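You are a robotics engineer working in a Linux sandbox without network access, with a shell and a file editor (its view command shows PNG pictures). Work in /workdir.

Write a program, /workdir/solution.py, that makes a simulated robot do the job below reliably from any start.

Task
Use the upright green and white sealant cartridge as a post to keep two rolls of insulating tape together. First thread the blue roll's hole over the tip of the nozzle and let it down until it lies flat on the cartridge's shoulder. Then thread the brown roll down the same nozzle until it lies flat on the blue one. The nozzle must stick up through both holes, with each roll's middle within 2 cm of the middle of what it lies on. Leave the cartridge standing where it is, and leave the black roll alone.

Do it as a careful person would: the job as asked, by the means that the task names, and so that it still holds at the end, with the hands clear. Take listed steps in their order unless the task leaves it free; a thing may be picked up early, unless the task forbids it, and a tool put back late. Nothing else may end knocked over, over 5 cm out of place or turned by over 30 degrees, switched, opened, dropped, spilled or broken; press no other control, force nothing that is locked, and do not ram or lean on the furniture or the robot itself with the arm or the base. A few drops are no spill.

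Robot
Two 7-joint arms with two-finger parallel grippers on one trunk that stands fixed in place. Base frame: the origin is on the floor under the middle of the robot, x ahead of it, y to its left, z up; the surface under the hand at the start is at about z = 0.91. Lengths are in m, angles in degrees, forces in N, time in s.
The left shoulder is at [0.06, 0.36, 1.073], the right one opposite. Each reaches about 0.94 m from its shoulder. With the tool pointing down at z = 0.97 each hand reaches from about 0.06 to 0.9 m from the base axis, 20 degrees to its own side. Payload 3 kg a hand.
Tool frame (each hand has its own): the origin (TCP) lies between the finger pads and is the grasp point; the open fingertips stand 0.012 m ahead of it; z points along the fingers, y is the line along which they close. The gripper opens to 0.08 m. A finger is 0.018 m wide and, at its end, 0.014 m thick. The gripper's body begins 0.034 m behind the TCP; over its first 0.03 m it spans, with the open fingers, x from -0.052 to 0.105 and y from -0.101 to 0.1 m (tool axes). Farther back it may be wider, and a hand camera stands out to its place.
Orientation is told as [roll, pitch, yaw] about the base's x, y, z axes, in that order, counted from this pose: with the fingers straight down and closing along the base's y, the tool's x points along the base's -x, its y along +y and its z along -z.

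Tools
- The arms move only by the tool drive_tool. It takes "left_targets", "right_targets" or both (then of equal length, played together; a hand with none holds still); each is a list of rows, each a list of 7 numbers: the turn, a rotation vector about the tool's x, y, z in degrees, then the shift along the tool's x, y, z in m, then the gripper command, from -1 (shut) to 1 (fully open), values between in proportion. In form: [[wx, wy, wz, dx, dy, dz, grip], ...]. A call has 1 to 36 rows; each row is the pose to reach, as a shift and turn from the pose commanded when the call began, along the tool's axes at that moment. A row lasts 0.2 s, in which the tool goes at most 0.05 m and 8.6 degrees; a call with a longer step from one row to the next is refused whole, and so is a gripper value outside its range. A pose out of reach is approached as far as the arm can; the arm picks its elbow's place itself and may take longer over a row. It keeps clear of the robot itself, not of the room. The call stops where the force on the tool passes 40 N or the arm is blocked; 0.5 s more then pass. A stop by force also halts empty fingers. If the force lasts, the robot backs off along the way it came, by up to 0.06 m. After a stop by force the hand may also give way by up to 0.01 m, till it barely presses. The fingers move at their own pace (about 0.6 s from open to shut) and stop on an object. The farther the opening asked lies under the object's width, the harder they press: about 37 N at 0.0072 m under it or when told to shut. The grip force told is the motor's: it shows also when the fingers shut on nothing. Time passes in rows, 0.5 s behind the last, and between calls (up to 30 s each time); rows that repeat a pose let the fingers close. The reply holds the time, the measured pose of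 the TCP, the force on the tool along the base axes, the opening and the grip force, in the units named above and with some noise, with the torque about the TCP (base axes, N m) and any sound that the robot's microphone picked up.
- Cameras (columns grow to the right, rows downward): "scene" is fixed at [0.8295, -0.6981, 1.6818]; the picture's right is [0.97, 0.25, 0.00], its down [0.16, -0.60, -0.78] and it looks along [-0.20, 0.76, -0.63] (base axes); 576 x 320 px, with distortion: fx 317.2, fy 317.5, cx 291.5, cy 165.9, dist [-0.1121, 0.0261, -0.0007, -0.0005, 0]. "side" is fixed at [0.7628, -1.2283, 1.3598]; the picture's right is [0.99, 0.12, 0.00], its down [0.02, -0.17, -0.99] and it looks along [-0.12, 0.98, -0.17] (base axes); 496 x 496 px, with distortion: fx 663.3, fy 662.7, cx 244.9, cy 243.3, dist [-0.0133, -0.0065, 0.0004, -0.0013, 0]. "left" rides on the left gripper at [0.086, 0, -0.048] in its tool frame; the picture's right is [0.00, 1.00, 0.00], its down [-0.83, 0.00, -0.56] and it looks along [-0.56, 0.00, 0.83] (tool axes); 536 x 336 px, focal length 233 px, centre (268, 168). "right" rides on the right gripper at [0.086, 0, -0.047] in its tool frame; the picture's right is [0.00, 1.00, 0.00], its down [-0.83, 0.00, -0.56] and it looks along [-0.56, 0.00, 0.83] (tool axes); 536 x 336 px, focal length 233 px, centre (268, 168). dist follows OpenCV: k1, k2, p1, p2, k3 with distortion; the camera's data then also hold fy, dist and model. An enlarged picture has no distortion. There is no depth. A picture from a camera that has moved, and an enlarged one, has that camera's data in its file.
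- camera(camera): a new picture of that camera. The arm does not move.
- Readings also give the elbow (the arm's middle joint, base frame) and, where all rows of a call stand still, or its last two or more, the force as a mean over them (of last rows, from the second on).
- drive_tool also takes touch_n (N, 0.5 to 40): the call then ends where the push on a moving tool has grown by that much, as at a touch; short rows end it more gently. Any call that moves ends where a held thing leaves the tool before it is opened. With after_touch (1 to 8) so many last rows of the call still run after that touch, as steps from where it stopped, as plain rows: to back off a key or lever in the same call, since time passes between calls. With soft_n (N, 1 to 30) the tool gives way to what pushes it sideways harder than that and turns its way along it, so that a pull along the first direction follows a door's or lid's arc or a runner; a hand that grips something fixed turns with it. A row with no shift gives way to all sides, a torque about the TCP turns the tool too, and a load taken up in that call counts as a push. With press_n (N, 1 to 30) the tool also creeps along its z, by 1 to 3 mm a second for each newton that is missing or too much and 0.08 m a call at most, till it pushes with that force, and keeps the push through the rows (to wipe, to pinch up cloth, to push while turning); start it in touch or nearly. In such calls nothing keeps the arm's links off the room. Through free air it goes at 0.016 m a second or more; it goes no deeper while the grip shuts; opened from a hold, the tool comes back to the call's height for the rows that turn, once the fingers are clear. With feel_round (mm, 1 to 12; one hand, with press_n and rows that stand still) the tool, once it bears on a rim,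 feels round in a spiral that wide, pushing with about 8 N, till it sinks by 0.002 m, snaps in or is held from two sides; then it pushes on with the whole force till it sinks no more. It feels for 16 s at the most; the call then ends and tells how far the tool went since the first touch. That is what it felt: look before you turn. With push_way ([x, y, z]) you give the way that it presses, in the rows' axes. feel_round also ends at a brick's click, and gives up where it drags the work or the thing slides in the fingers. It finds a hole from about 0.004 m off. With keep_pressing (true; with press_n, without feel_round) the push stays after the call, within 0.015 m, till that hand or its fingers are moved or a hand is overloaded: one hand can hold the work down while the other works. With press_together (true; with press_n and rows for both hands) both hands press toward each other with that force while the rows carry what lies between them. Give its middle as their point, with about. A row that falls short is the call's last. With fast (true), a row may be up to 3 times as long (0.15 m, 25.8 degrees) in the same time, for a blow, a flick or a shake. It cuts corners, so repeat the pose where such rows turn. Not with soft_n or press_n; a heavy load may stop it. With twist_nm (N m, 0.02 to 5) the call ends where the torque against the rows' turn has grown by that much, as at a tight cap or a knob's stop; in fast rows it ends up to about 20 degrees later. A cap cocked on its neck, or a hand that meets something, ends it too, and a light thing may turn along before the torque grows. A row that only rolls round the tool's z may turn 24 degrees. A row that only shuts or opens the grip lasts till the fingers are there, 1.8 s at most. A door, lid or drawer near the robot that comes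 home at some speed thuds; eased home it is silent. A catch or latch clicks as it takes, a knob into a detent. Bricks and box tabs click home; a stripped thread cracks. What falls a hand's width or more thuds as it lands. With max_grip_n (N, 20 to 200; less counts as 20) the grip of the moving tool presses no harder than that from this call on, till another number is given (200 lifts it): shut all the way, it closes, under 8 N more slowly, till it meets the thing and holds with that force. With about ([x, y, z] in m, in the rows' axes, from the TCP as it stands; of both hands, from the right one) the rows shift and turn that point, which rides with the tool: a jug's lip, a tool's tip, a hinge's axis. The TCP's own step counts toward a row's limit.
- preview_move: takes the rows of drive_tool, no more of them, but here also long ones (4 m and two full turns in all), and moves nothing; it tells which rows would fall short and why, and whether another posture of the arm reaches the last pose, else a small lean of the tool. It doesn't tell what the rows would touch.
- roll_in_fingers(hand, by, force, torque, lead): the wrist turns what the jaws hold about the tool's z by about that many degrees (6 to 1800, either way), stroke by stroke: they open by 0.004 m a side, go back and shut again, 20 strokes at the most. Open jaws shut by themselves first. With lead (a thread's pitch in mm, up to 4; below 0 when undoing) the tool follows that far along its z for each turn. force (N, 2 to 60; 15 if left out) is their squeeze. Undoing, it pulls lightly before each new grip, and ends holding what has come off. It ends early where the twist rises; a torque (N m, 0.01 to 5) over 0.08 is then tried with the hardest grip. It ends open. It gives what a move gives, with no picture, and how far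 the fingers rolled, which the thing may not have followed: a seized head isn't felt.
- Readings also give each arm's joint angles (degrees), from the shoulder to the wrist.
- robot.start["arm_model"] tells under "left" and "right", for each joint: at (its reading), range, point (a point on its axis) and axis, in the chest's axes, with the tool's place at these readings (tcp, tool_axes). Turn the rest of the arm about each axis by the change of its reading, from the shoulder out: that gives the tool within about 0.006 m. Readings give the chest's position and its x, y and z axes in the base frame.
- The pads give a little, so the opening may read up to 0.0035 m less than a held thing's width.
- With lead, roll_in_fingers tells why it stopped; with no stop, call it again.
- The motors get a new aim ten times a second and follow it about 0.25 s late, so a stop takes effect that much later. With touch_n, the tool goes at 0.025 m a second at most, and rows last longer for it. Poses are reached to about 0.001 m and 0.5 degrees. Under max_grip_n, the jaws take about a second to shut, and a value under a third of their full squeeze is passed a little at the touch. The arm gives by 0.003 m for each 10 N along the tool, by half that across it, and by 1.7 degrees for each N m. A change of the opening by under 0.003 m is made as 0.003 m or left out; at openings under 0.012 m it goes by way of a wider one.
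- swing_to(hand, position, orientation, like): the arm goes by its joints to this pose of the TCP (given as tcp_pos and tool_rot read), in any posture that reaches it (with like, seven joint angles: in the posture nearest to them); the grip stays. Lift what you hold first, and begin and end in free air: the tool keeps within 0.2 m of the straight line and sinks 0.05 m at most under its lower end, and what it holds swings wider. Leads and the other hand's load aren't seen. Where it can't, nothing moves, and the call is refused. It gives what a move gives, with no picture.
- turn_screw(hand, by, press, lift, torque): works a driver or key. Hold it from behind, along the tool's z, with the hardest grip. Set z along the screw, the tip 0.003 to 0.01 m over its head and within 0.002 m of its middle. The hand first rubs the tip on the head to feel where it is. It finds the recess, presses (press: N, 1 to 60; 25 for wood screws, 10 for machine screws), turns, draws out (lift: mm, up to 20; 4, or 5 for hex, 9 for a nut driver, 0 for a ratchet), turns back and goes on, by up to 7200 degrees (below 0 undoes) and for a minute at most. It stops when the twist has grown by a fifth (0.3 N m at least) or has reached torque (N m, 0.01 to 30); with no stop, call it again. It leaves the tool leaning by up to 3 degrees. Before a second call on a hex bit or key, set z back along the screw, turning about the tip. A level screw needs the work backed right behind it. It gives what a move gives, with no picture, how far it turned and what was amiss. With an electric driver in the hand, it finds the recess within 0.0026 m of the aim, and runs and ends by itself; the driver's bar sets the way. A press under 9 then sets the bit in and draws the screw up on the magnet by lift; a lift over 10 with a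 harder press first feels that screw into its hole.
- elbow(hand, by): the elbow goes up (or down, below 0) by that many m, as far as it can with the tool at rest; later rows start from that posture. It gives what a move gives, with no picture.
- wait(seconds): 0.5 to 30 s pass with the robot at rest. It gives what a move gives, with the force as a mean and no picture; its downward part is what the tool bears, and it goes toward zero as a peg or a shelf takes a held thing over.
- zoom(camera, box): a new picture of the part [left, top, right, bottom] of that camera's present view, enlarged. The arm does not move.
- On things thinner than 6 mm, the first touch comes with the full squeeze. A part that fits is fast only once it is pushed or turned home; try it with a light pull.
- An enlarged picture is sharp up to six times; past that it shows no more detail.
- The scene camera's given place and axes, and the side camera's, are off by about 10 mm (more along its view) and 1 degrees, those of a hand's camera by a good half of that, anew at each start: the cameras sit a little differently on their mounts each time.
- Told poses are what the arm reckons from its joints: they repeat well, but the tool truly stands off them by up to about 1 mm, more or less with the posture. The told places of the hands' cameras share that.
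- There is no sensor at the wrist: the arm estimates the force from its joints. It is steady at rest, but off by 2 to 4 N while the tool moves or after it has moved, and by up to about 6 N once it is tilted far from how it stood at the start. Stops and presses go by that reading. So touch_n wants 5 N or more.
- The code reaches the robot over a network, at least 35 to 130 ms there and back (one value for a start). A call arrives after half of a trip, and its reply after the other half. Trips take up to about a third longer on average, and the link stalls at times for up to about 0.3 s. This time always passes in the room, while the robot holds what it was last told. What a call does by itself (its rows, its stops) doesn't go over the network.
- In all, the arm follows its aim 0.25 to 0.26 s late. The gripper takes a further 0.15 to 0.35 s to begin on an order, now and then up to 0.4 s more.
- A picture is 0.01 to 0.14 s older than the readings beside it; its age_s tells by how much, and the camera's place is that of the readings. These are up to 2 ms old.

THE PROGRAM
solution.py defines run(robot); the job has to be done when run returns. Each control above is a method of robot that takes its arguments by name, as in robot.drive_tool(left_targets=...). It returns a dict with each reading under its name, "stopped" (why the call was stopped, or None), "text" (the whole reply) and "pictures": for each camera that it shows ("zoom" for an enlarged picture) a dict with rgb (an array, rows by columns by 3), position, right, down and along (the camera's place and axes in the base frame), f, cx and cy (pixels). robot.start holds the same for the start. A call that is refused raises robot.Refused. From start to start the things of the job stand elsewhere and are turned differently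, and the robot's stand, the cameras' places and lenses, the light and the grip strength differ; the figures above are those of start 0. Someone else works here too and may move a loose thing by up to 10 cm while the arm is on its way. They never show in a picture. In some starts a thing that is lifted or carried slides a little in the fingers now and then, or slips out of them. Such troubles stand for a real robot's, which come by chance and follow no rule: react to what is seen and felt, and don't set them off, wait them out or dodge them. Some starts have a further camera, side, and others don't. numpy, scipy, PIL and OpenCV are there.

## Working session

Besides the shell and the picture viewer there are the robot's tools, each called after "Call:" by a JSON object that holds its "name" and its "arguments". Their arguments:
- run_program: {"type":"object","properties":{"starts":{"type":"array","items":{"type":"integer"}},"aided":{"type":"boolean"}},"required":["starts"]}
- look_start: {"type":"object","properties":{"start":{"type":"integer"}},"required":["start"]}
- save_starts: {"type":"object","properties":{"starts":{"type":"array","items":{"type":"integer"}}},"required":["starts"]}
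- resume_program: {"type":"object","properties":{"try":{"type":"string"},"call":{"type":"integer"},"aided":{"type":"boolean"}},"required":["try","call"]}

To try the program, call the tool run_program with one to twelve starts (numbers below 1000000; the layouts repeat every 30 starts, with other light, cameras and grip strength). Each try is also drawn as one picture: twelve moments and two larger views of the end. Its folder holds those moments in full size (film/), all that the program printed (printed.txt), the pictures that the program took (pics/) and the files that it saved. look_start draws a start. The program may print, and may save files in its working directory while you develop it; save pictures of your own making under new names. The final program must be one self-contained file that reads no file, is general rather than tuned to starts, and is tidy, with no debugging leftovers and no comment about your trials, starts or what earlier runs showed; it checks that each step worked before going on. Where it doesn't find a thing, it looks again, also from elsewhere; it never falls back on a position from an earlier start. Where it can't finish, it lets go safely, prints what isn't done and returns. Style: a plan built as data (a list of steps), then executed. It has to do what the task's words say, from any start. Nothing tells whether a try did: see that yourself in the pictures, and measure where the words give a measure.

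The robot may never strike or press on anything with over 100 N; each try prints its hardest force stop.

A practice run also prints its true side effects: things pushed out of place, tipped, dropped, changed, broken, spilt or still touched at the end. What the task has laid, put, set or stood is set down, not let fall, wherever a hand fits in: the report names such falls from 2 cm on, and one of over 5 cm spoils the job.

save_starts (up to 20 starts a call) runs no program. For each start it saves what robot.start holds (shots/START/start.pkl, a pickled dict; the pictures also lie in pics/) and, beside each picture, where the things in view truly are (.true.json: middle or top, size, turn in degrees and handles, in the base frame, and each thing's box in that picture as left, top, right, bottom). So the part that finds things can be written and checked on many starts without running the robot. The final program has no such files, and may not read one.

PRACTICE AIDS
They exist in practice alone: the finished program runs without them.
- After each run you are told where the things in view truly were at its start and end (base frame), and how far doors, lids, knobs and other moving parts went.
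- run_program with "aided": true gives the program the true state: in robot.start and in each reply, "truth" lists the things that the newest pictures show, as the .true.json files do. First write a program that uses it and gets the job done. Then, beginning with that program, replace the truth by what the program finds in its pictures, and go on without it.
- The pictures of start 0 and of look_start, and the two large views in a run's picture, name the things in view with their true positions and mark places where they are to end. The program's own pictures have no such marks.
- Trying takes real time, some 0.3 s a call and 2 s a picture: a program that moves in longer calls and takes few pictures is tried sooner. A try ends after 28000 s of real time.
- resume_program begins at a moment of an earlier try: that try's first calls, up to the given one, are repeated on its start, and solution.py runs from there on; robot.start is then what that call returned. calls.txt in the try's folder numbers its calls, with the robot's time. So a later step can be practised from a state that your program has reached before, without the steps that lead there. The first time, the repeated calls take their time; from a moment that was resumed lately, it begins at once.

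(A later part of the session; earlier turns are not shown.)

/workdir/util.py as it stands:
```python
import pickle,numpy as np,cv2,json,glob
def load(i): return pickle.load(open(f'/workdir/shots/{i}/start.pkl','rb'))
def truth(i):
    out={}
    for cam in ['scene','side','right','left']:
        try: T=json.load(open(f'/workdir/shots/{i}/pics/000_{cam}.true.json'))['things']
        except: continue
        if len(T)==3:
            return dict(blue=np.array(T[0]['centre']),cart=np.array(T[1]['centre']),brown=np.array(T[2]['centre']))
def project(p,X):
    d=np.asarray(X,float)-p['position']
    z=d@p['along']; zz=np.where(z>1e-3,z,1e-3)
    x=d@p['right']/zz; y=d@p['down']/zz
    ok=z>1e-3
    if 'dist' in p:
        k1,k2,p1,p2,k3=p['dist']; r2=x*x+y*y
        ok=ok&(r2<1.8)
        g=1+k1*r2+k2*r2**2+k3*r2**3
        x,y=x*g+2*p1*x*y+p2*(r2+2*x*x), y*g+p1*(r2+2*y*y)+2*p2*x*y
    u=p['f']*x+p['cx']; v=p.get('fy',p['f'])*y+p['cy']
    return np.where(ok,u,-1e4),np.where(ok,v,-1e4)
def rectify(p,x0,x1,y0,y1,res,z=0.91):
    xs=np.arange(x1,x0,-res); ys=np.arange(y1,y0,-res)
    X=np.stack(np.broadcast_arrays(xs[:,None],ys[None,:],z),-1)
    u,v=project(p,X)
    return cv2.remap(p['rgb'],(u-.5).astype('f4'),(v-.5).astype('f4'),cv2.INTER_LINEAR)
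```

View /workdir/v/a.png

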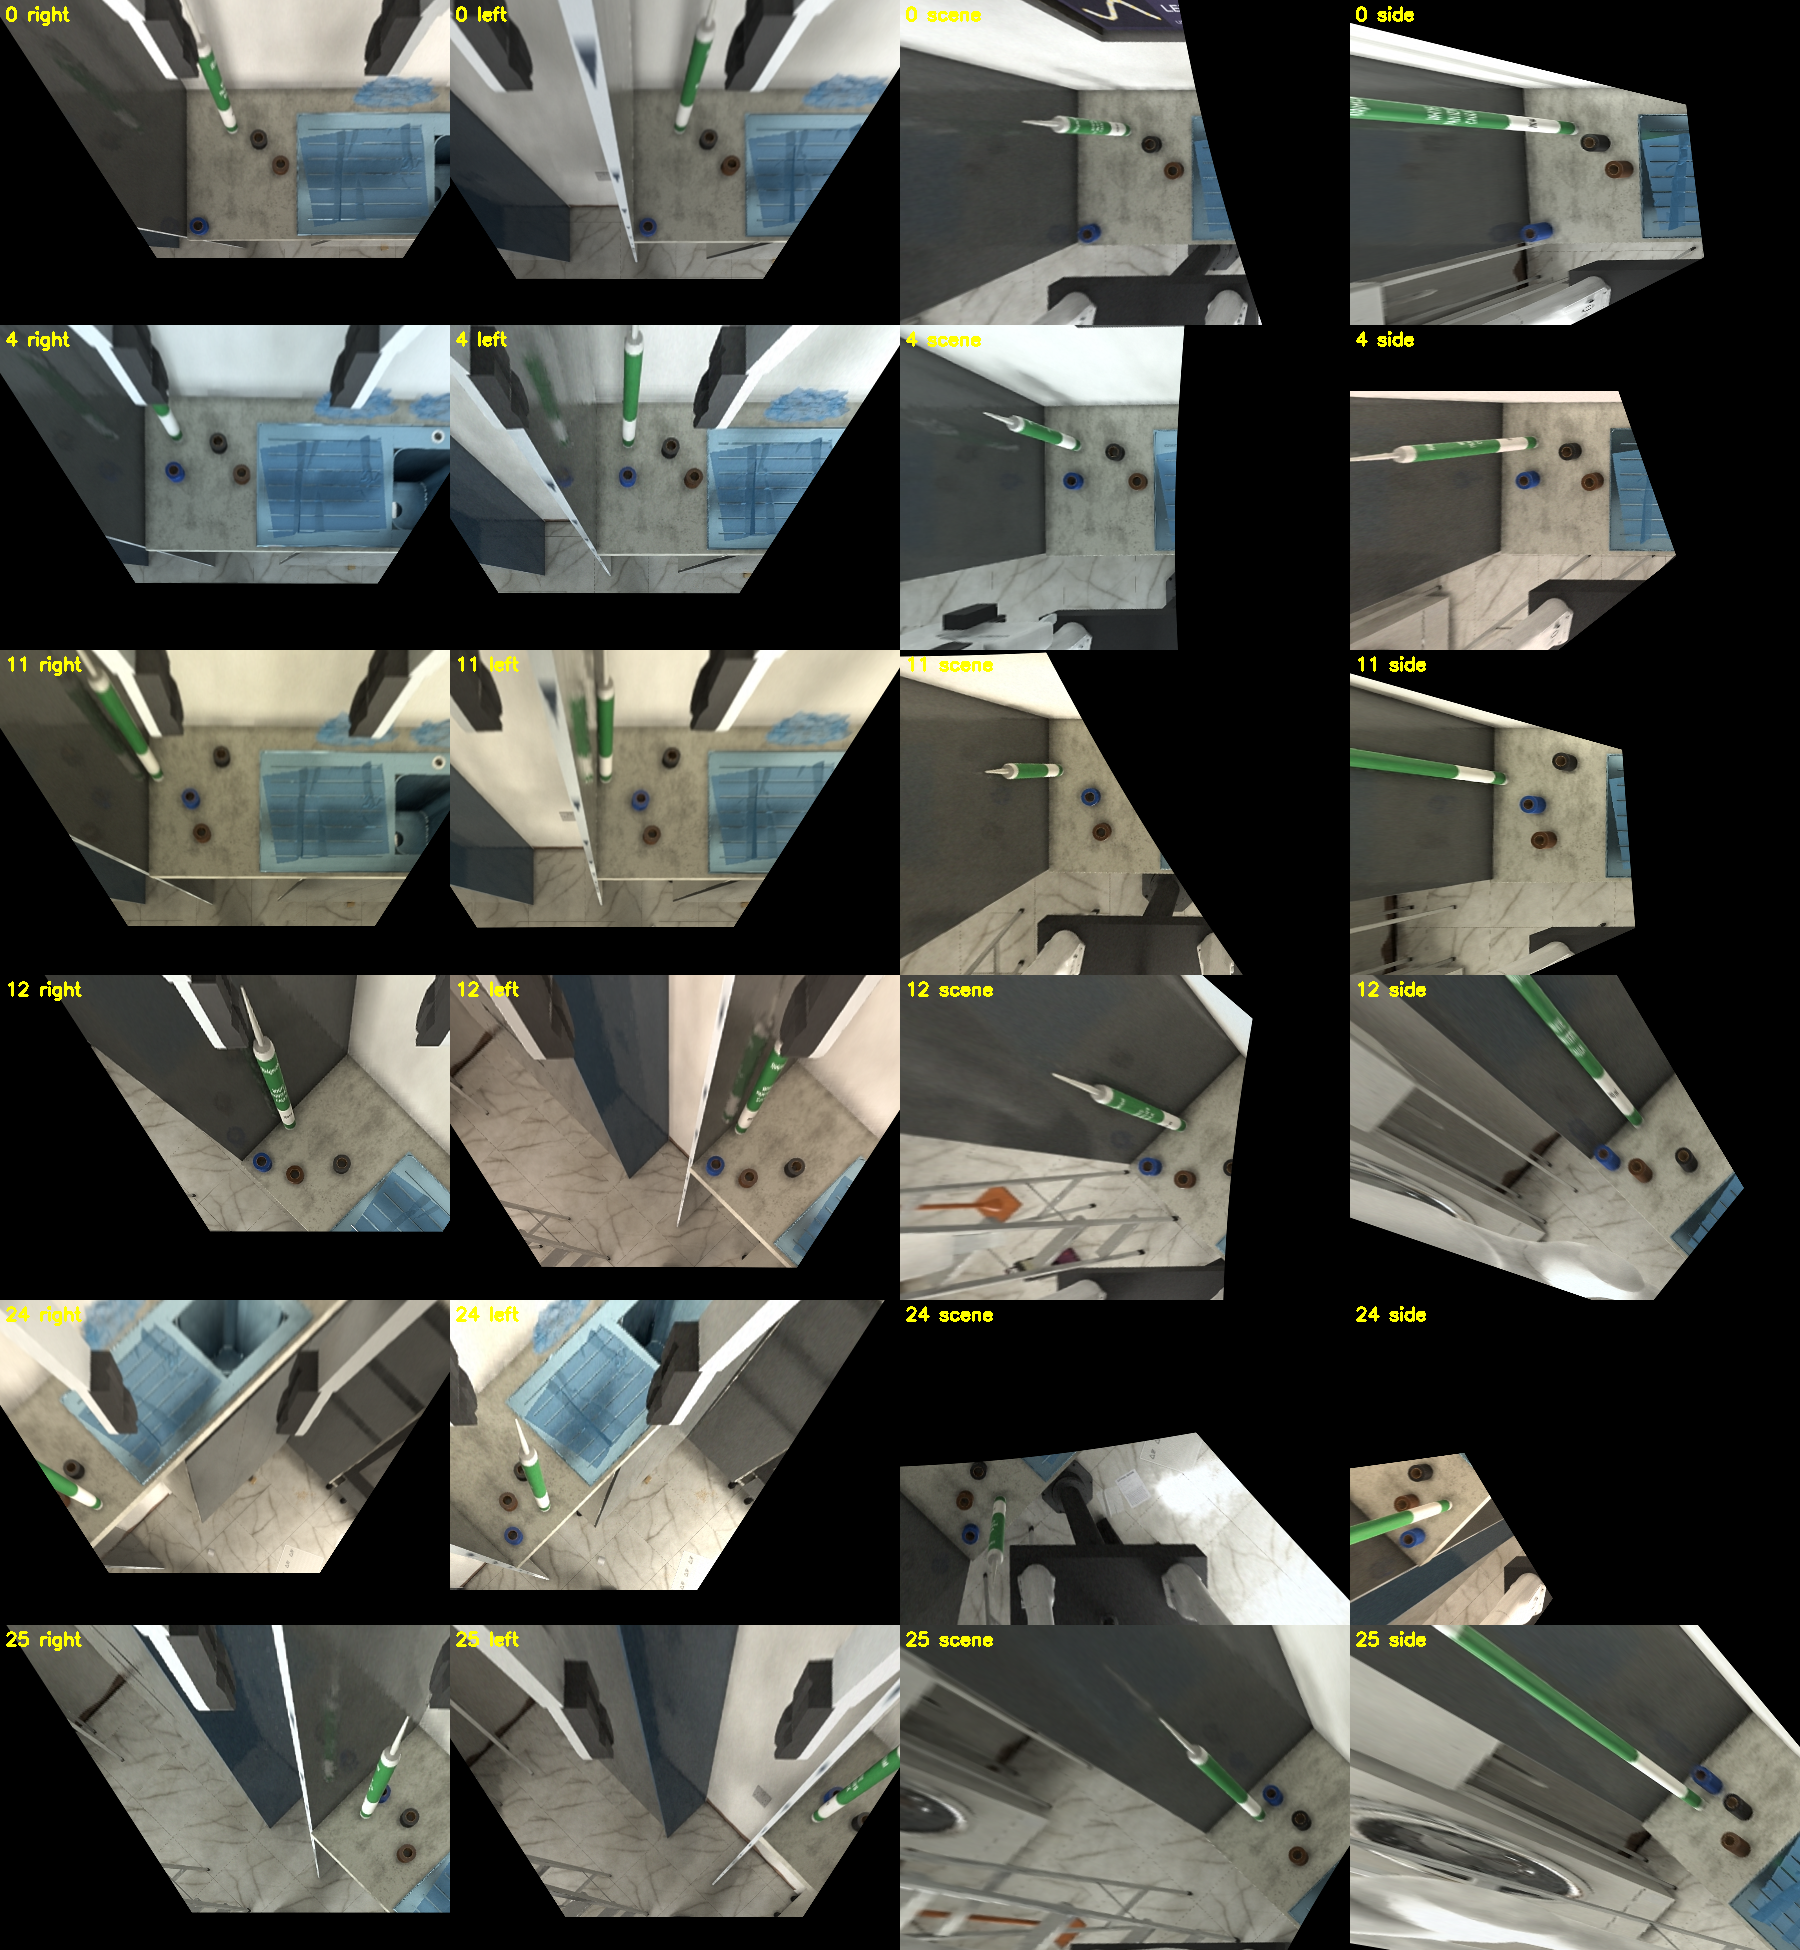

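```bash
cd /workdir; cat > room0.py <<'E'
from util import *
from scipy.ndimage import uniform_filter1d, maximum_filter1d, gaussian_filter
import sys,time
def sample(p,X):
    u,v=project(p,X)
    h,w=p['rgb'].shape[:2]
    ok=(u>1)&(u<w-1)&(v>1)&(v<h-1)
    return cv2.remap(p['f32'],(u-.5).astype('f4'),(v-.5).astype('f4'),cv2.INTER_LINEAR),ok
def shift(a,du,dv):
    return np.roll(a,(-du,-dv),(0,1))
def fit(s,centre,cams,yaws,res=0.005,D=0.61,S=0.445):
    best=(-1,)
    g=np.arange(-1.0,1.0,res)
    n=lambda d:int(round(d/res))
    for yaw in yaws:
        c,sn=np.cos(np.radians(yaw)),np.sin(np.radians(yaw))
        U,V=np.meshgrid(g,g,indexing='ij')
        X=np.stack([centre[0]+c*U-sn*V,centre[1]+sn*U+c*V,U*0+0.91],-1)
        tot=0
        for cam in cams:
            p=s['pictures'][cam]; p['f32']=p['rgb'].astype('f4')+4
            im,ok=sample(p,X); im=np.maximum(im,1)
            L=np.log(im.mean(-1)); B=np.log(im[...,2]/im[...,0])
            okv=shift(ok,0,1)&shift(ok,0,-1); oku=shift(ok,1,0)&shift(ok,-1,0)
            pan=np.clip((shift(L,0,-1)-shift(L,0,1))/0.3,-1,1)*okv
            back=np.clip((shift(L,1,0)-shift(L,-1,0))/0.2,-1,1)*oku
            sink=np.clip((shift(B,0,-1)-shift(B,0,1))/0.2,-1,1)*okv
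            sinkf=np.clip((shift(B,1,0)-shift(B,-1,0))/0.2,-1,1)*oku
            k=5 if cam in('scene','side') else 1
            f=lambda a,l,ax:maximum_filter1d(uniform_filter1d(a,n(l),ax),k,1-ax)
            tot=tot+(2*shift(f(pan,D,0),n(D/2),0)+shift(f(back,0.45,1),n(D),-n(.225))+shift(f(sink,0.48,0),n(.26),-n(S))+shift(f(sinkf,.4,1),n(.02),-n(S+.2)))*(1 if k==1 else .5)
        tot[~((U<0)&(U>-.65)&(V>0)&(V<.5))]=-1
        i,j=np.unravel_index(tot.argmax(),tot.shape)
        if tot[i,j]>best[0]: best=(tot[i,j],yaw,X[i,j,:2])
    return best
if __name__=='__main__':
    R={}
    for i in range(30):
        s=load(i);t=truth(i)
        b=fit(s,t['cart'],['right','left','scene'],[-45,0,45])
        R[i]=(b[1],*b[2])
        c,sn=np.cos(np.radians(b[1])),np.sin(np.radians(b[1]))
        M=np.array([[c,sn],[-sn,c]])
        f=lambda P:np.round(M@(np.array(P[:2])-b[2]),3)
        print(i,round(b[0],2),b[1],b[2].round(3),'cart',f(t['cart']),'blue',f(t['blue']),'brown',f(t['brown']),'shL',f([.06,.36]),'dL %.3f dR %.3f'%(np.hypot(*(t['cart'][:2]-[.06,.36])),np.hypot(*(t['cart'][:2]-[.06,-.36]))))
    pickle.dump(R,open('rooms0.pkl','wb'))
E
time python3 room0.py
```

```text
0 7.29 0 [0.441 0.159] cart [ 0.45 -0.18] blue [ 0.05  -0.052] brown [ 0.29  -0.375] shL [-0.381  0.201] dL 0.914 dR 0.897
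1 5.85 0 [0.399 0.202] cart [ 0.23  -0.215] blue [ 0.026 -0.027] brown [ 0.216 -0.36 ] shL [-0.339  0.158] dL 0.680 dR 0.666
2 6.31 0 [0.194 0.523] cart [ 0.165 -0.04 ] blue [ 0.257 -0.08 ] brown [ 0.052 -0.349] shL [-0.134 -0.163] dL 0.323 dR 0.894
3 3.08 0 [0.294 0.12 ] cart [ 0.48  -0.105] blue [ 0.368 -0.103] brown [ 0.168 -0.299] shL [-0.234  0.24 ] dL 0.793 dR 0.806
4 6.9 0 [0.488 0.316] cart [ 0.45 -0.13] blue [ 0.302 -0.127] brown [ 0.296 -0.387] shL [-0.428  0.044] dL 0.895 dR 1.034
5 4.68 0 [0.486 0.214] cart [ 0.325 -0.07 ] blue [ 0.22 -0.1 ] brown [ 0.074 -0.22 ] shL [-0.426  0.146] dL 0.781 dR 0.904
6 7.55 0 [0.396 0.215] cart [ 0.275 -0.255] blue [ 0.485 -0.167] brown [ 0.195 -0.398] shL [-0.336  0.145] dL 0.730 dR 0.690
7 5.82 0 [0.337 0.069] cart [ 0.58  -0.265] blue [ 0.082 -0.119] brown [ 0.206 -0.361] shL [-0.277  0.291] dL 1.022 dR 0.873
8 6.96 0 [0.443 0.465] cart [ 0.35 -0.04] blue [ 0.407 -0.153] brown [ 0.279 -0.256] shL [-0.383 -0.105] dL 0.736 dR 1.074
9 5.91 0 [0.388 0.221] cart [ 0.34  -0.075] blue [ 0.249 -0.201] brown [ 0.077 -0.289] shL [-0.328  0.139] dL 0.701 dR 0.838
10 7.45 0 [0.637 0.257] cart [ 0.19  -0.325] blue [ 0.058 -0.157] brown [ 0.084 -0.285] shL [-0.577  0.103] dL 0.878 dR 0.821
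11 7.19 0 [0.49  0.308] cart [ 0.405 -0.03 ] blue [ 0.302 -0.167] brown [ 0.165 -0.211] shL [-0.43   0.052] dL 0.839 dR 1.051
12 4.39 -45 [ 0.645 -0.071] cart [ 0.235 -0.025] blue [ 0.049 -0.061] brown [ 0.105 -0.186] shL [-0.718 -0.108] dL 0.957 dR 0.740
13 4.78 0 [0.292 0.113] cart [ 0.405 -0.08 ] blue [ 0.42  -0.177] brown [ 0.188 -0.224] shL [-0.232  0.247] dL 0.716 dR 0.748
14 5.96 0 [0.542 0.257] cart [ 0.32 -0.14] blue [ 0.169 -0.068] brown [ 0.267 -0.377] shL [-0.482  0.103] dL 0.838 dR 0.933
15 5.5 0 [0.441 0.27 ] cart [ 0.45 -0.13] blue [ 0.194 -0.189] brown [ 0.087 -0.409] shL [-0.381  0.09 ] dL 0.860 dR 0.970
16 5.91 0 [0.736 0.207] cart [ 0.15 -0.27] blue [ 0.168 -0.123] brown [ 0.062 -0.25 ] shL [-0.676  0.153] dL 0.928 dR 0.878
17 5.39 0 [0.386 0.221] cart [ 0.275 -0.185] blue [ 0.471 -0.186] brown [ 0.245 -0.298] shL [-0.326  0.139] dL 0.683 dR 0.720
18 5.46 -45 [0.778 0.089] cart [ 0.21 -0.07] blue [ 0.062 -0.049] brown [ 0.09  -0.299] shL [-0.699 -0.316] dL 0.942 dR 0.855
19 4.67 0 [0.433 0.161] cart [ 0.165 -0.195] blue [ 0.302 -0.038] brown [ 0.063 -0.199] shL [-0.373  0.199] dL 0.667 dR 0.629
20 8.56 0 [0.388 0.217] cart [ 0.475 -0.29 ] blue [ 0.044 -0.217] brown [ 0.115 -0.342] shL [-0.328  0.143] dL 0.912 dR 0.853
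21 8.17 0 [0.389 0.2  ] cart [ 0.485 -0.18 ] blue [ 0.259 -0.104] brown [ 0.214 -0.367] shL [-0.329  0.16 ] dL 0.882 dR 0.898
22 5.97 0 [0.49  0.403] cart [ 0.33 -0.02] blue [ 0.234 -0.132] brown [ 0.138 -0.365] shL [-0.43  -0.043] dL 0.760 dR 1.063
23 7.37 0 [0.437 0.174] cart [ 0.045 -0.195] blue [ 0.4   -0.075] brown [ 0.241 -0.382] shL [-0.377  0.186] dL 0.569 dR 0.541
24 4.49 45 [0.33  0.633] cart [ 0.105 -0.26 ] blue [ 0.101 -0.086] brown [ 0.211 -0.168] shL [-0.384 -0.002] dL 0.553 dR 1.029
25 5.28 -45 [ 0.574 -0.341] cart [ 0.205 -0.1  ] blue [ 0.294 -0.09 ] brown [ 0.196 -0.327] shL [-0.859  0.133] dL 1.089 dR 0.620
26 5.96 0 [0.43  0.159] cart [ 0.07  -0.345] blue [ 0.364 -0.086] brown [ 0.222 -0.301] shL [-0.37   0.201] dL 0.701 dR 0.473
27 5.96 0 [0.635 0.216] cart [ 0.13 -0.21] blue [ 0.112 -0.062] brown [ 0.07  -0.347] shL [-0.575  0.144] dL 0.789 dR 0.794
28 5.2 0 [0.65  0.222] cart [ 0.275 -0.195] blue [ 0.127 -0.208] brown [ 0.053 -0.355] shL [-0.59   0.138] dL 0.927 dR 0.948
29 6.51 0 [0.744 0.214] cart [ 0.165 -0.3  ] blue [ 0.048 -0.262] brown [ 0.043 -0.393] shL [-0.684  0.146] dL 0.959 dR 0.892
real	0m3.929s
user	0m3.813s
sys	0m0.535s
```

```bash
cd /workdir; cat > solution.py <<'E'
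import numpy as np, pickle
def proj(p,X):
    d=np.asarray(X,float)-p['position']; z=d@p['along']
    return p['f']*(d@p['right'])/z+p['cx'], p['f']*(d@p['down'])/z+p['cy']
def run(robot):
    s=robot.start
    print(s['truth'])
    out=[]
    side=s['pictures']['side']
    def z(X,half):
        u,v=proj(side,X)
        r=robot.zoom(camera='side',box=[int(max(0,u-half)),int(max(0,v-half)),int(min(496,u+half)),int(min(496,v+half))])
        out.append(r); return r
    T=s['truth']; T=T['things'] if isinstance(T,dict) else T
    c=T[1]['centre']
    r=z([c[0],c[1],1.15],40)
    print(r['text']); print({k:(v if k!='rgb' else v.shape) for k,v in r['pictures']['zoom'].items()})
    z(T[2]['centre'],40)
    p=np.array(s['right_tcp_pos'])
    tgt=[0.55,-0.42,1.10]
    r=robot.swing_to(hand='right',position=tgt,orientation=[0,0,0]); print(r['text'])
    z(np.array(tgt)+[0,0,0.08],130)
    z(np.array(tgt)+[0,0,0.02],60)
    r=robot.drive_tool(right_targets=[[0,0,15*k,0,0,0,1] for k in range(1,7)]); print(r['text'], list(r['pictures']))
    z(np.array(tgt)+[0,0,0.08],130)
    z(np.array(tgt)+[0,0,0.02],60)
    r=robot.preview_move(right_targets=[[0,0,0,0,0,0.1,1],[0,0,0,0,-0.9,0.1,1]]); print(r)
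    r=robot.camera(camera='right'); out.append(r)
    r=robot.zoom(camera='right',box=[100,200,436,336]); out.append(r)
    print({k:(v if k!='rgb' else v.shape) for k,v in r['pictures']['zoom'].items()})
    pickle.dump(out,open('probe.pkl','wb'))
E
```

```text
(no output)
```

Call:
{"name": "run_program", "arguments": {"starts": [0], "aided": true}}

```text
start 0: the program ran to its end; ended at 5 s after 11 calls; force stops 0; side effects: none; picture: runs/003_start0/film.png
truly, at the start (base frame, m): roll of insulating tape middle [0.491, 0.107, 0.919], turned -79.0 degrees; caulk cartridge middle [0.891, -0.021, 1.051], turned 11.0 degrees; roll of insulating tape middle [0.731, -0.216, 0.919], turned 52.0 degrees
truly, at the end (base frame, m): roll of insulating tape middle [0.491, 0.107, 0.919], turned -79.0 degrees; caulk cartridge middle [0.891, -0.021, 1.051], turned 11.0 degrees; roll of insulating tape middle [0.731, -0.216, 0.919], turned 52.0 degrees; blue protective film middle [0.692, -0.551, 0.915], its own corners [[0.489, -0.35, 0.914], [0.532, -0.805, 0.913], [0.89, -0.772, 0.918], [0.843, -0.291, 0.913]], 95% lying open; roll of insulating tape middle [0.833, -0.13, 0.919], turned -90.0 degrees
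 -0.3639, 1.399]
chest position: [-0.0001, -0.0003, 1.073]
chest axes: [[1.0, -0.0001, 0.0], [0.0001, 1.0, 0.0001], [0.0, -0.0001, 1.0]]
clock: 4.1
left_tcp_pos: [0.3847, 0.1441, 1.3919]
left_tool_rot: [0.0, 0.0, 0.0]
left_contact_force: [-0.8, -1.1, 0.3]
left_moment: [0.11, -0.1, 0.02]
left_width: 0.08
left_gripper_force: 0.1
left_joint angles: [21.4, -21.1, 8.4, 92.1, 3.2, 108.9, 30.3]
left_elbow: [0.02, 0.3629, 1.3972]
right_tcp_pos: [0.5503, -0.4202, 1.1005]
right_tool_rot: [0.0, -0.2, -90.6]
right_contact_force: [0.6, -1.8, 1.5]
right_moment: [0.14, -0.03, -0.06]
right_width: 0.08
right_gripper_force: 0.0
right_joint angles: [-13.1, -10.5, 5.8, 126.0, 0.9, 64.4, 82.9]
right_elbow: [0.084, -0.3571, 1.3989]
right joints allow a turn about the tool's z of: [40.0, -290.0]
chest position: [-0.0001, -0.0001, 1.073]
chest axes: [[1.0, 0.0, 0.0], [0.0, 1.0, -0.0001], [0.0, 0.0001, 1.0]] []
{'stopped': None, 'text': 'right hand would fall short: row 2 (row 2: joint 2, 4 at its end (1 is at the shoulder); short by 0.611 m and 0.0 degrees; another posture of the arm reaches the last pose)', 'right hand would fall short': 'row 2 (row 2: joint 2, 4 at its end (1 is at the shoulder); short by 0.611 m and 0.0 degrees; another posture of the arm reaches the last pose)', 'truth': [{'name': 'roll of insulating tape', 'centre': [0.491, 0.107, 0.919], 'size': [0.068, 0.068, 0.019], 'yaw': -79.0, 'tilt': 0, 'foot_top_z': [0.91, 0.929]}, {'name': 'caulk cartridge', 'centre': [0.891, -0.021, 1.051], 'size': [0.048, 0.048, 0.283], 'yaw': 11.0, 'tilt': 0, 'foot_top_z': [0.91, 1.193]}, {'name': 'roll of insulating tape', 'centre': [0.731, -0.216, 0.919], 'size': [0.068, 0.068, 0.019], 'yaw': 52.0, 'tilt': 0, 'foot_top_z': [0.91, 0.929]}, {'name': 'blue protective film', 'centre': [0.692, -0.551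, 0.915], 'corners': [[0.89, -0.772, 0.918], [0.843, -0.291, 0.913], [0.489, -0.35, 0.914], [0.532, -0.805, 0.913]], 'top_z': 0.941, 'own_corners': [[0.489, -0.35, 0.914], [0.532, -0.805, 0.913], [0.89, -0.772, 0.918], [0.843, -0.291, 0.913]], 'lies_open': 0.95}, {'name': 'roll of insulating tape', 'centre': [0.833, -0.13, 0.919], 'size': [0.068, 0.068, 0.019], 'yaw': -90.0, 'tilt': 0, 'foot_top_z': [0.91, 0.929]}], 'pictures': {}}
{'position': array([ 0.5505, -0.3347,  1.1481]), 'right': array([ 1.0e+00, -2.3e-03,  5.0e-04]), 'down': array([-0.0023, -0.8244,  0.5661]), 'along': array([-0.0009, -0.5662, -0.8244]), 'f': 371.8, 'cx': 268.0, 'cy': 68.0, 'age_s': 0.09, 'rgb': (336, 536, 3)}
```

```bash
cd /workdir; ls runs/003_start0 runs/003_start0/pics; cat runs/003_start0/calls.txt | cut -c1-200; grep -v -E "^(left|chest)" runs/003_start0/printed.txt | cut -c1-400 | head -30; python3 - <<'E'
import pickle,cv2,numpy as np
o=pickle.load(open('runs/003_start0/probe.pkl','rb'))
ims=[cv2.resize(list(r['pictures'].values())[0]['rgb'][:,:,::-1],(496,496)) for r in o]
print([list(r['pictures'].values())[0]['rgb'].shape for r in o])
cv2.imwrite('v/a.png',np.vstack([np.hstack(ims[:4]),np.hstack(ims[4:8])]))
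E
```

```text
runs/003_start0:
calls.txt
film
film.png
pics
printed.txt
probe.pkl
solution.py

runs/003_start0/pics:
000_left.json
000_left.png
000_right.json
000_right.png
000_scene.json
000_scene.png
000_side.json
000_side.png
001_zoom.json
001_zoom.png
002_zoom.json
002_zoom.png
004_zoom.json
004_zoom.png
005_zoom.json
005_zoom.png
007_zoom.json
007_zoom.png
008_zoom.json
008_zoom.png
010_right.json
010_right.png
011_zoom.json
011_zoom.png
1 0.1 s zoom
2 0.2 s zoom
3 2.1 s swing_to
4 2.2 s zoom
5 2.3 s zoom
6 4.1 s drive_tool
7 4.2 s zoom
8 4.3 s zoom
9 4.4 s preview_move
10 4.4 s camera
11 4.5 s zoom
[{'name': 'roll of insulating tape', 'centre': [0.491, 0.107, 0.919], 'size': [0.068, 0.068, 0.019], 'yaw': -79.0, 'tilt': 0, 'foot_top_z': [0.91, 0.929]}, {'name': 'caulk cartridge', 'centre': [0.891, -0.021, 1.051], 'size': [0.048, 0.048, 0.283], 'yaw': 11.0, 'tilt': 0, 'foot_top_z': [0.91, 1.193]}, {'name': 'roll of insulating tape', 'centre': [0.731, -0.216, 0.919], 'size': [0.068, 0.068, 0.01
6.17 times; it has an f, cx and cy of its own
{'position': array([ 0.7628, -1.2283,  1.3598]), 'right': array([0.9929, 0.1187, 0.    ]), 'down': array([ 0.0203, -0.17  , -0.9852]), 'along': array([-0.1169,  0.9783, -0.1712]), 'f': 4093.0, 'cx': -673.8, 'cy': 237.5, 'age_s': 0.111, 'rgb': (496, 496, 3)}
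clock: 2.1
right_tcp_pos: [0.5505, -0.4205, 1.1005]
right_tool_rot: [0.1, 0.0, 0.1]
right_contact_force: [1.6, 1.5, 2.1]
right_moment: [-0.19, 0.09, 0.25]
right_width: 0.08
right_gripper_force: 0.1
right_joint angles: [-6.4, -10.4, -0.7, 126.0, 0.0, 64.4, -7.1]
right_elbow: [0.084, -0.3639, 1.399]
clock: 4.1
right_tcp_pos: [0.5503, -0.4202, 1.1005]
right_tool_rot: [0.0, -0.2, -90.6]
right_contact_force: [0.6, -1.8, 1.5]
right_moment: [0.14, -0.03, -0.06]
right_width: 0.08
right_gripper_force: 0.0
right_joint angles: [-13.1, -10.5, 5.8, 126.0, 0.9, 64.4, 82.9]
right_elbow: [0.084, -0.3571, 1.3989]
right joints allow a turn about the tool's z of: [40.0, -290.0]
{'stopped': None, 'text': 'right hand would fall short: row 2 (row 2: joint 2, 4 at its end (1 is at the shoulder); short by 0.611 m and 0.0 degrees; another posture of the arm reaches the last pose)', 'right hand would fall short': 'row 2 (row 2: joint 2, 4 at its end (1 is at the shoulder); short by 0.611 m and 0.0 degrees; another posture of the arm reaches the last pose)', 'truth': [{'name': '
{'position': array([ 0.5505, -0.3347,  1.1481]), 'right': array([ 1.0e+00, -2.3e-03,  5.0e-04]), 'down': array([-0.0023, -0.8244,  0.5661]), 'along': array([-0.0009, -0.5662, -0.8244]), 'f': 371.8, 'cx': 268.0, 'cy': 68.0, 'age_s': 0.09, 'rgb': (336, 536, 3)}
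[(496, 496, 3), (496, 496, 3), (496, 496, 3), (496, 496, 3), (496, 496, 3), (496, 496, 3), (336, 536, 3), (336, 536, 3)]
```

View /workdir/v/a.png

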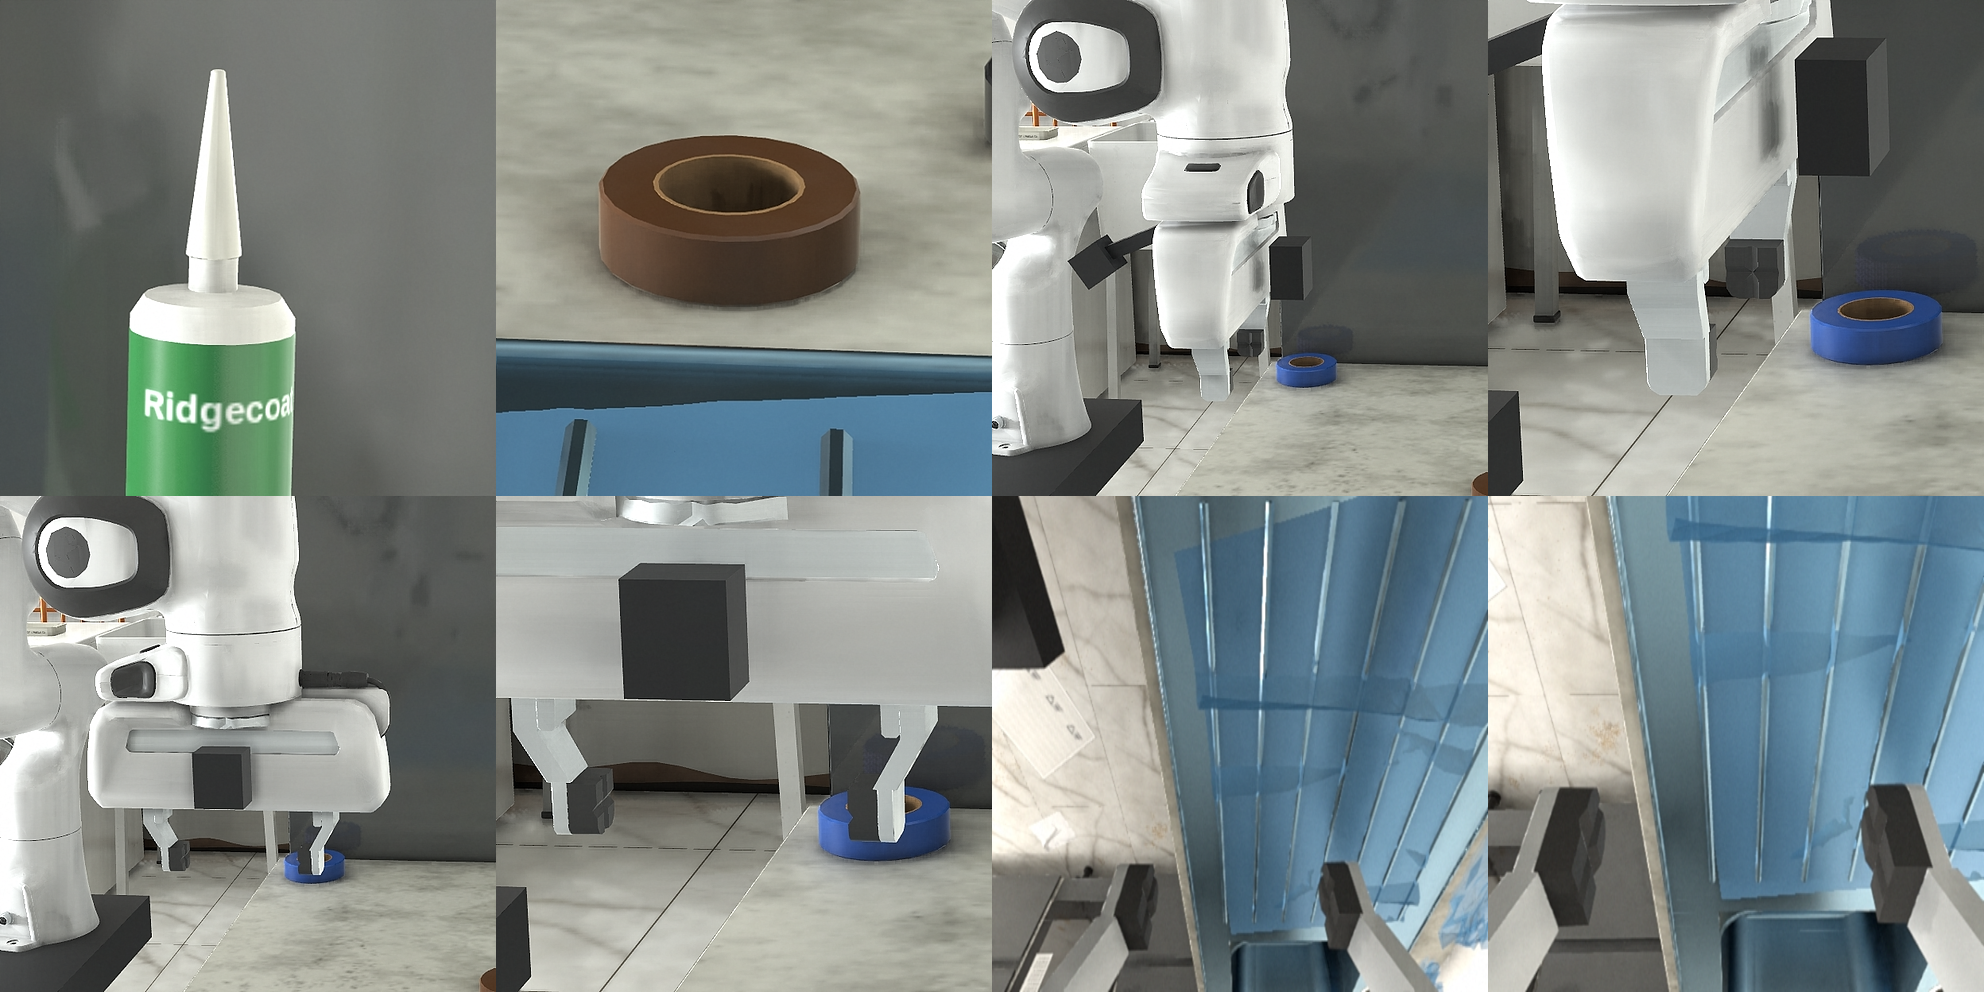

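```bash
cd /workdir
cat > kin.py <<'E'
import numpy as np
UPPER, FORE, CRANK, WRIST, TOOL = 0.316, 0.384, 0.0825, 0.088, 0.207
DH=[(0,0,0),(0,0,-90),(0,UPPER,90),(CRANK,0,90),(-CRANK,FORE,-90),(0,0,90),(WRIST,0,90)]
def chain(a,b,r,n): return [(*p,r) for p in np.linspace(a,b,n)]
LINKS={
 2: chain((0,0,.0),(0,0,.075),.06,2)+chain((0,-.08,.03),(0,-.17,0),.06,3),
 3: chain((0,0,-.10),(.02,.01,-.05),.058,2)+chain((.0825,.02,0),(.0825,.06,0),.058,2),
 4: chain((0,0,.02),(0,0,.06),.058,2)+chain((-.06,.05,.01),(-.0825,.10,0),.058,2),
 5: [(0,0,-.225,.06),(0,.04,-.18,.052)]+chain((0,.075,-.14),(0,.09,-.05),.036,4)+chain((0,.04,0),(0,.082,0),.054,2),
 6: [(0,0,.008,.054),(.045,.02,.005,.054)]+chain((.088,.04,0),(.088,-.015,0),.052,3),
}
HAND=[(0,0,-.135,.05)]+[(0,y,-.125,.03) for y in(-.07,.07)]
HAND+=[(0,y,z,.026) for y in np.linspace(-.078,.078,7) for z in (-.092,-.064)]
HAND+=[(0,y,-.050,.0195) for y in np.linspace(-.081,.081,11)]
HAND+=[(-.041,y,z,.0135) for y in(-.007,.007) for z in(-.056,-.075)]
HAND+=[(.05,0,-.088,.016),(.095,0,-.066,.022)]
HAND+=[(0,s*y,z,r) for s in(-1,1) for y,z,r in((.047,.002,.0115),(.051,-.012,.011),(.056,-.026,.013))]
class Arm:
    def __init__(s,name):
        s.m=1 if name=='right' else -1
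        s.base=np.array([.06,-.36*s.m,1.073])
        s.sign=np.array([s.m,1,s.m,-1,s.m,-1,s.m]); s.off=np.radians([0,0,0,0,0,180,180])
        r=np.radians([[-164,164],[-99,99],[-164,164],[6,174],[-164,164],[-33,179],[-209,119]])
        s.lo,s.hi=r.T
    def frames(s,q):
        q=np.atleast_2d(q); th=q*s.sign+s.off
        R=np.broadcast_to(np.eye(3),(len(q),3,3)); p=np.broadcast_to(s.base,(len(q),3)); out=[]
        for i,(a,d,al) in enumerate(DH):
            x,y,z=R[...,0],R[...,1],R[...,2]
            if al: y,z=(z,-y) if al>0 else (-z,y)
            p=p+a*x+d*z
            c,sn=np.cos(th[:,i:i+1]),np.sin(th[:,i:i+1])
            R=np.stack([c*x+sn*y,c*y-sn*x,z],-1); out.append((p,R))
        out.append((p+TOOL*R[...,2],R))
        return out
    def balls(s,q):
        F=s.frames(q); C=[];Rr=[]
        for k,b in list(LINKS.items())+[(8,HAND)]:
            b=np.array(b); p,R=F[k-1]
            C.append(p[:,None]+b[:,:3]@R.transpose(0,2,1)); Rr.append(b[:,3])
        return np.concatenate(C,1),np.concatenate(Rr)
E
python3 - <<'E'
from util import *; from kin import *
for i in (0,3,24):
  s=load(i)
  for h in('left','right'):
    p,R=Arm(h).frames(np.radians(s['arm_model'][h]['at']))[-1]
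    print(h,(p[0]-s[h+'_tcp_pos']).round(4),np.abs(R[0].T-np.array(s['arm_model'][h]['tool_axes'])).max().round(4))
ims=[]
for i,c in((9,'side'),(7,'side'),(2,'side'),(24,'scene'),(27,'scene'),(25,'scene')):
    s=load(i);p=s['pictures'][c]; k=1.3 if c=='side' else 2
    im=cv2.resize(p['rgb'][:,:,::-1],None,fx=k,fy=k)
    for h,col in(('left',(0,0,255)),('right',(0,200,0))):
        C,r=Arm(h).balls(np.radians(s['arm_model'][h]['at']))
        u,v=project(p,C[0]); z=(C[0]-p['position'])@p['along']
        m=np.zeros(im.shape[:2],'u1')
        for a,b,rr,zz in zip(u,v,r,z): cv2.circle(m,(int(a*k),int(b*k)),int(rr/zz*p['f']*k),255,-1)
        cv2.drawContours(im,cv2.findContours(m,cv2.RETR_LIST,1)[0],-1,col,1)
    ims.append(cv2.resize(im,(644,644)) if c=='side' else im[:400,100:744])
cv2.imwrite('v/a.png',np.vstack([np.hstack(ims[:3]),np.hstack(ims[3:])]))
E
```

```text
left [-0.      0.0002  0.    ] 0.0001
right [ 0.0002  0.0002 -0.    ] 0.0001
left [ 0.0002 -0.     -0.0003] 0.0002
right [-0.0002  0.0001 -0.0001] 0.0001
left [0.     0.0002 0.0001] 0.0001
right [-0.     -0.0001  0.    ] 0.0001
```

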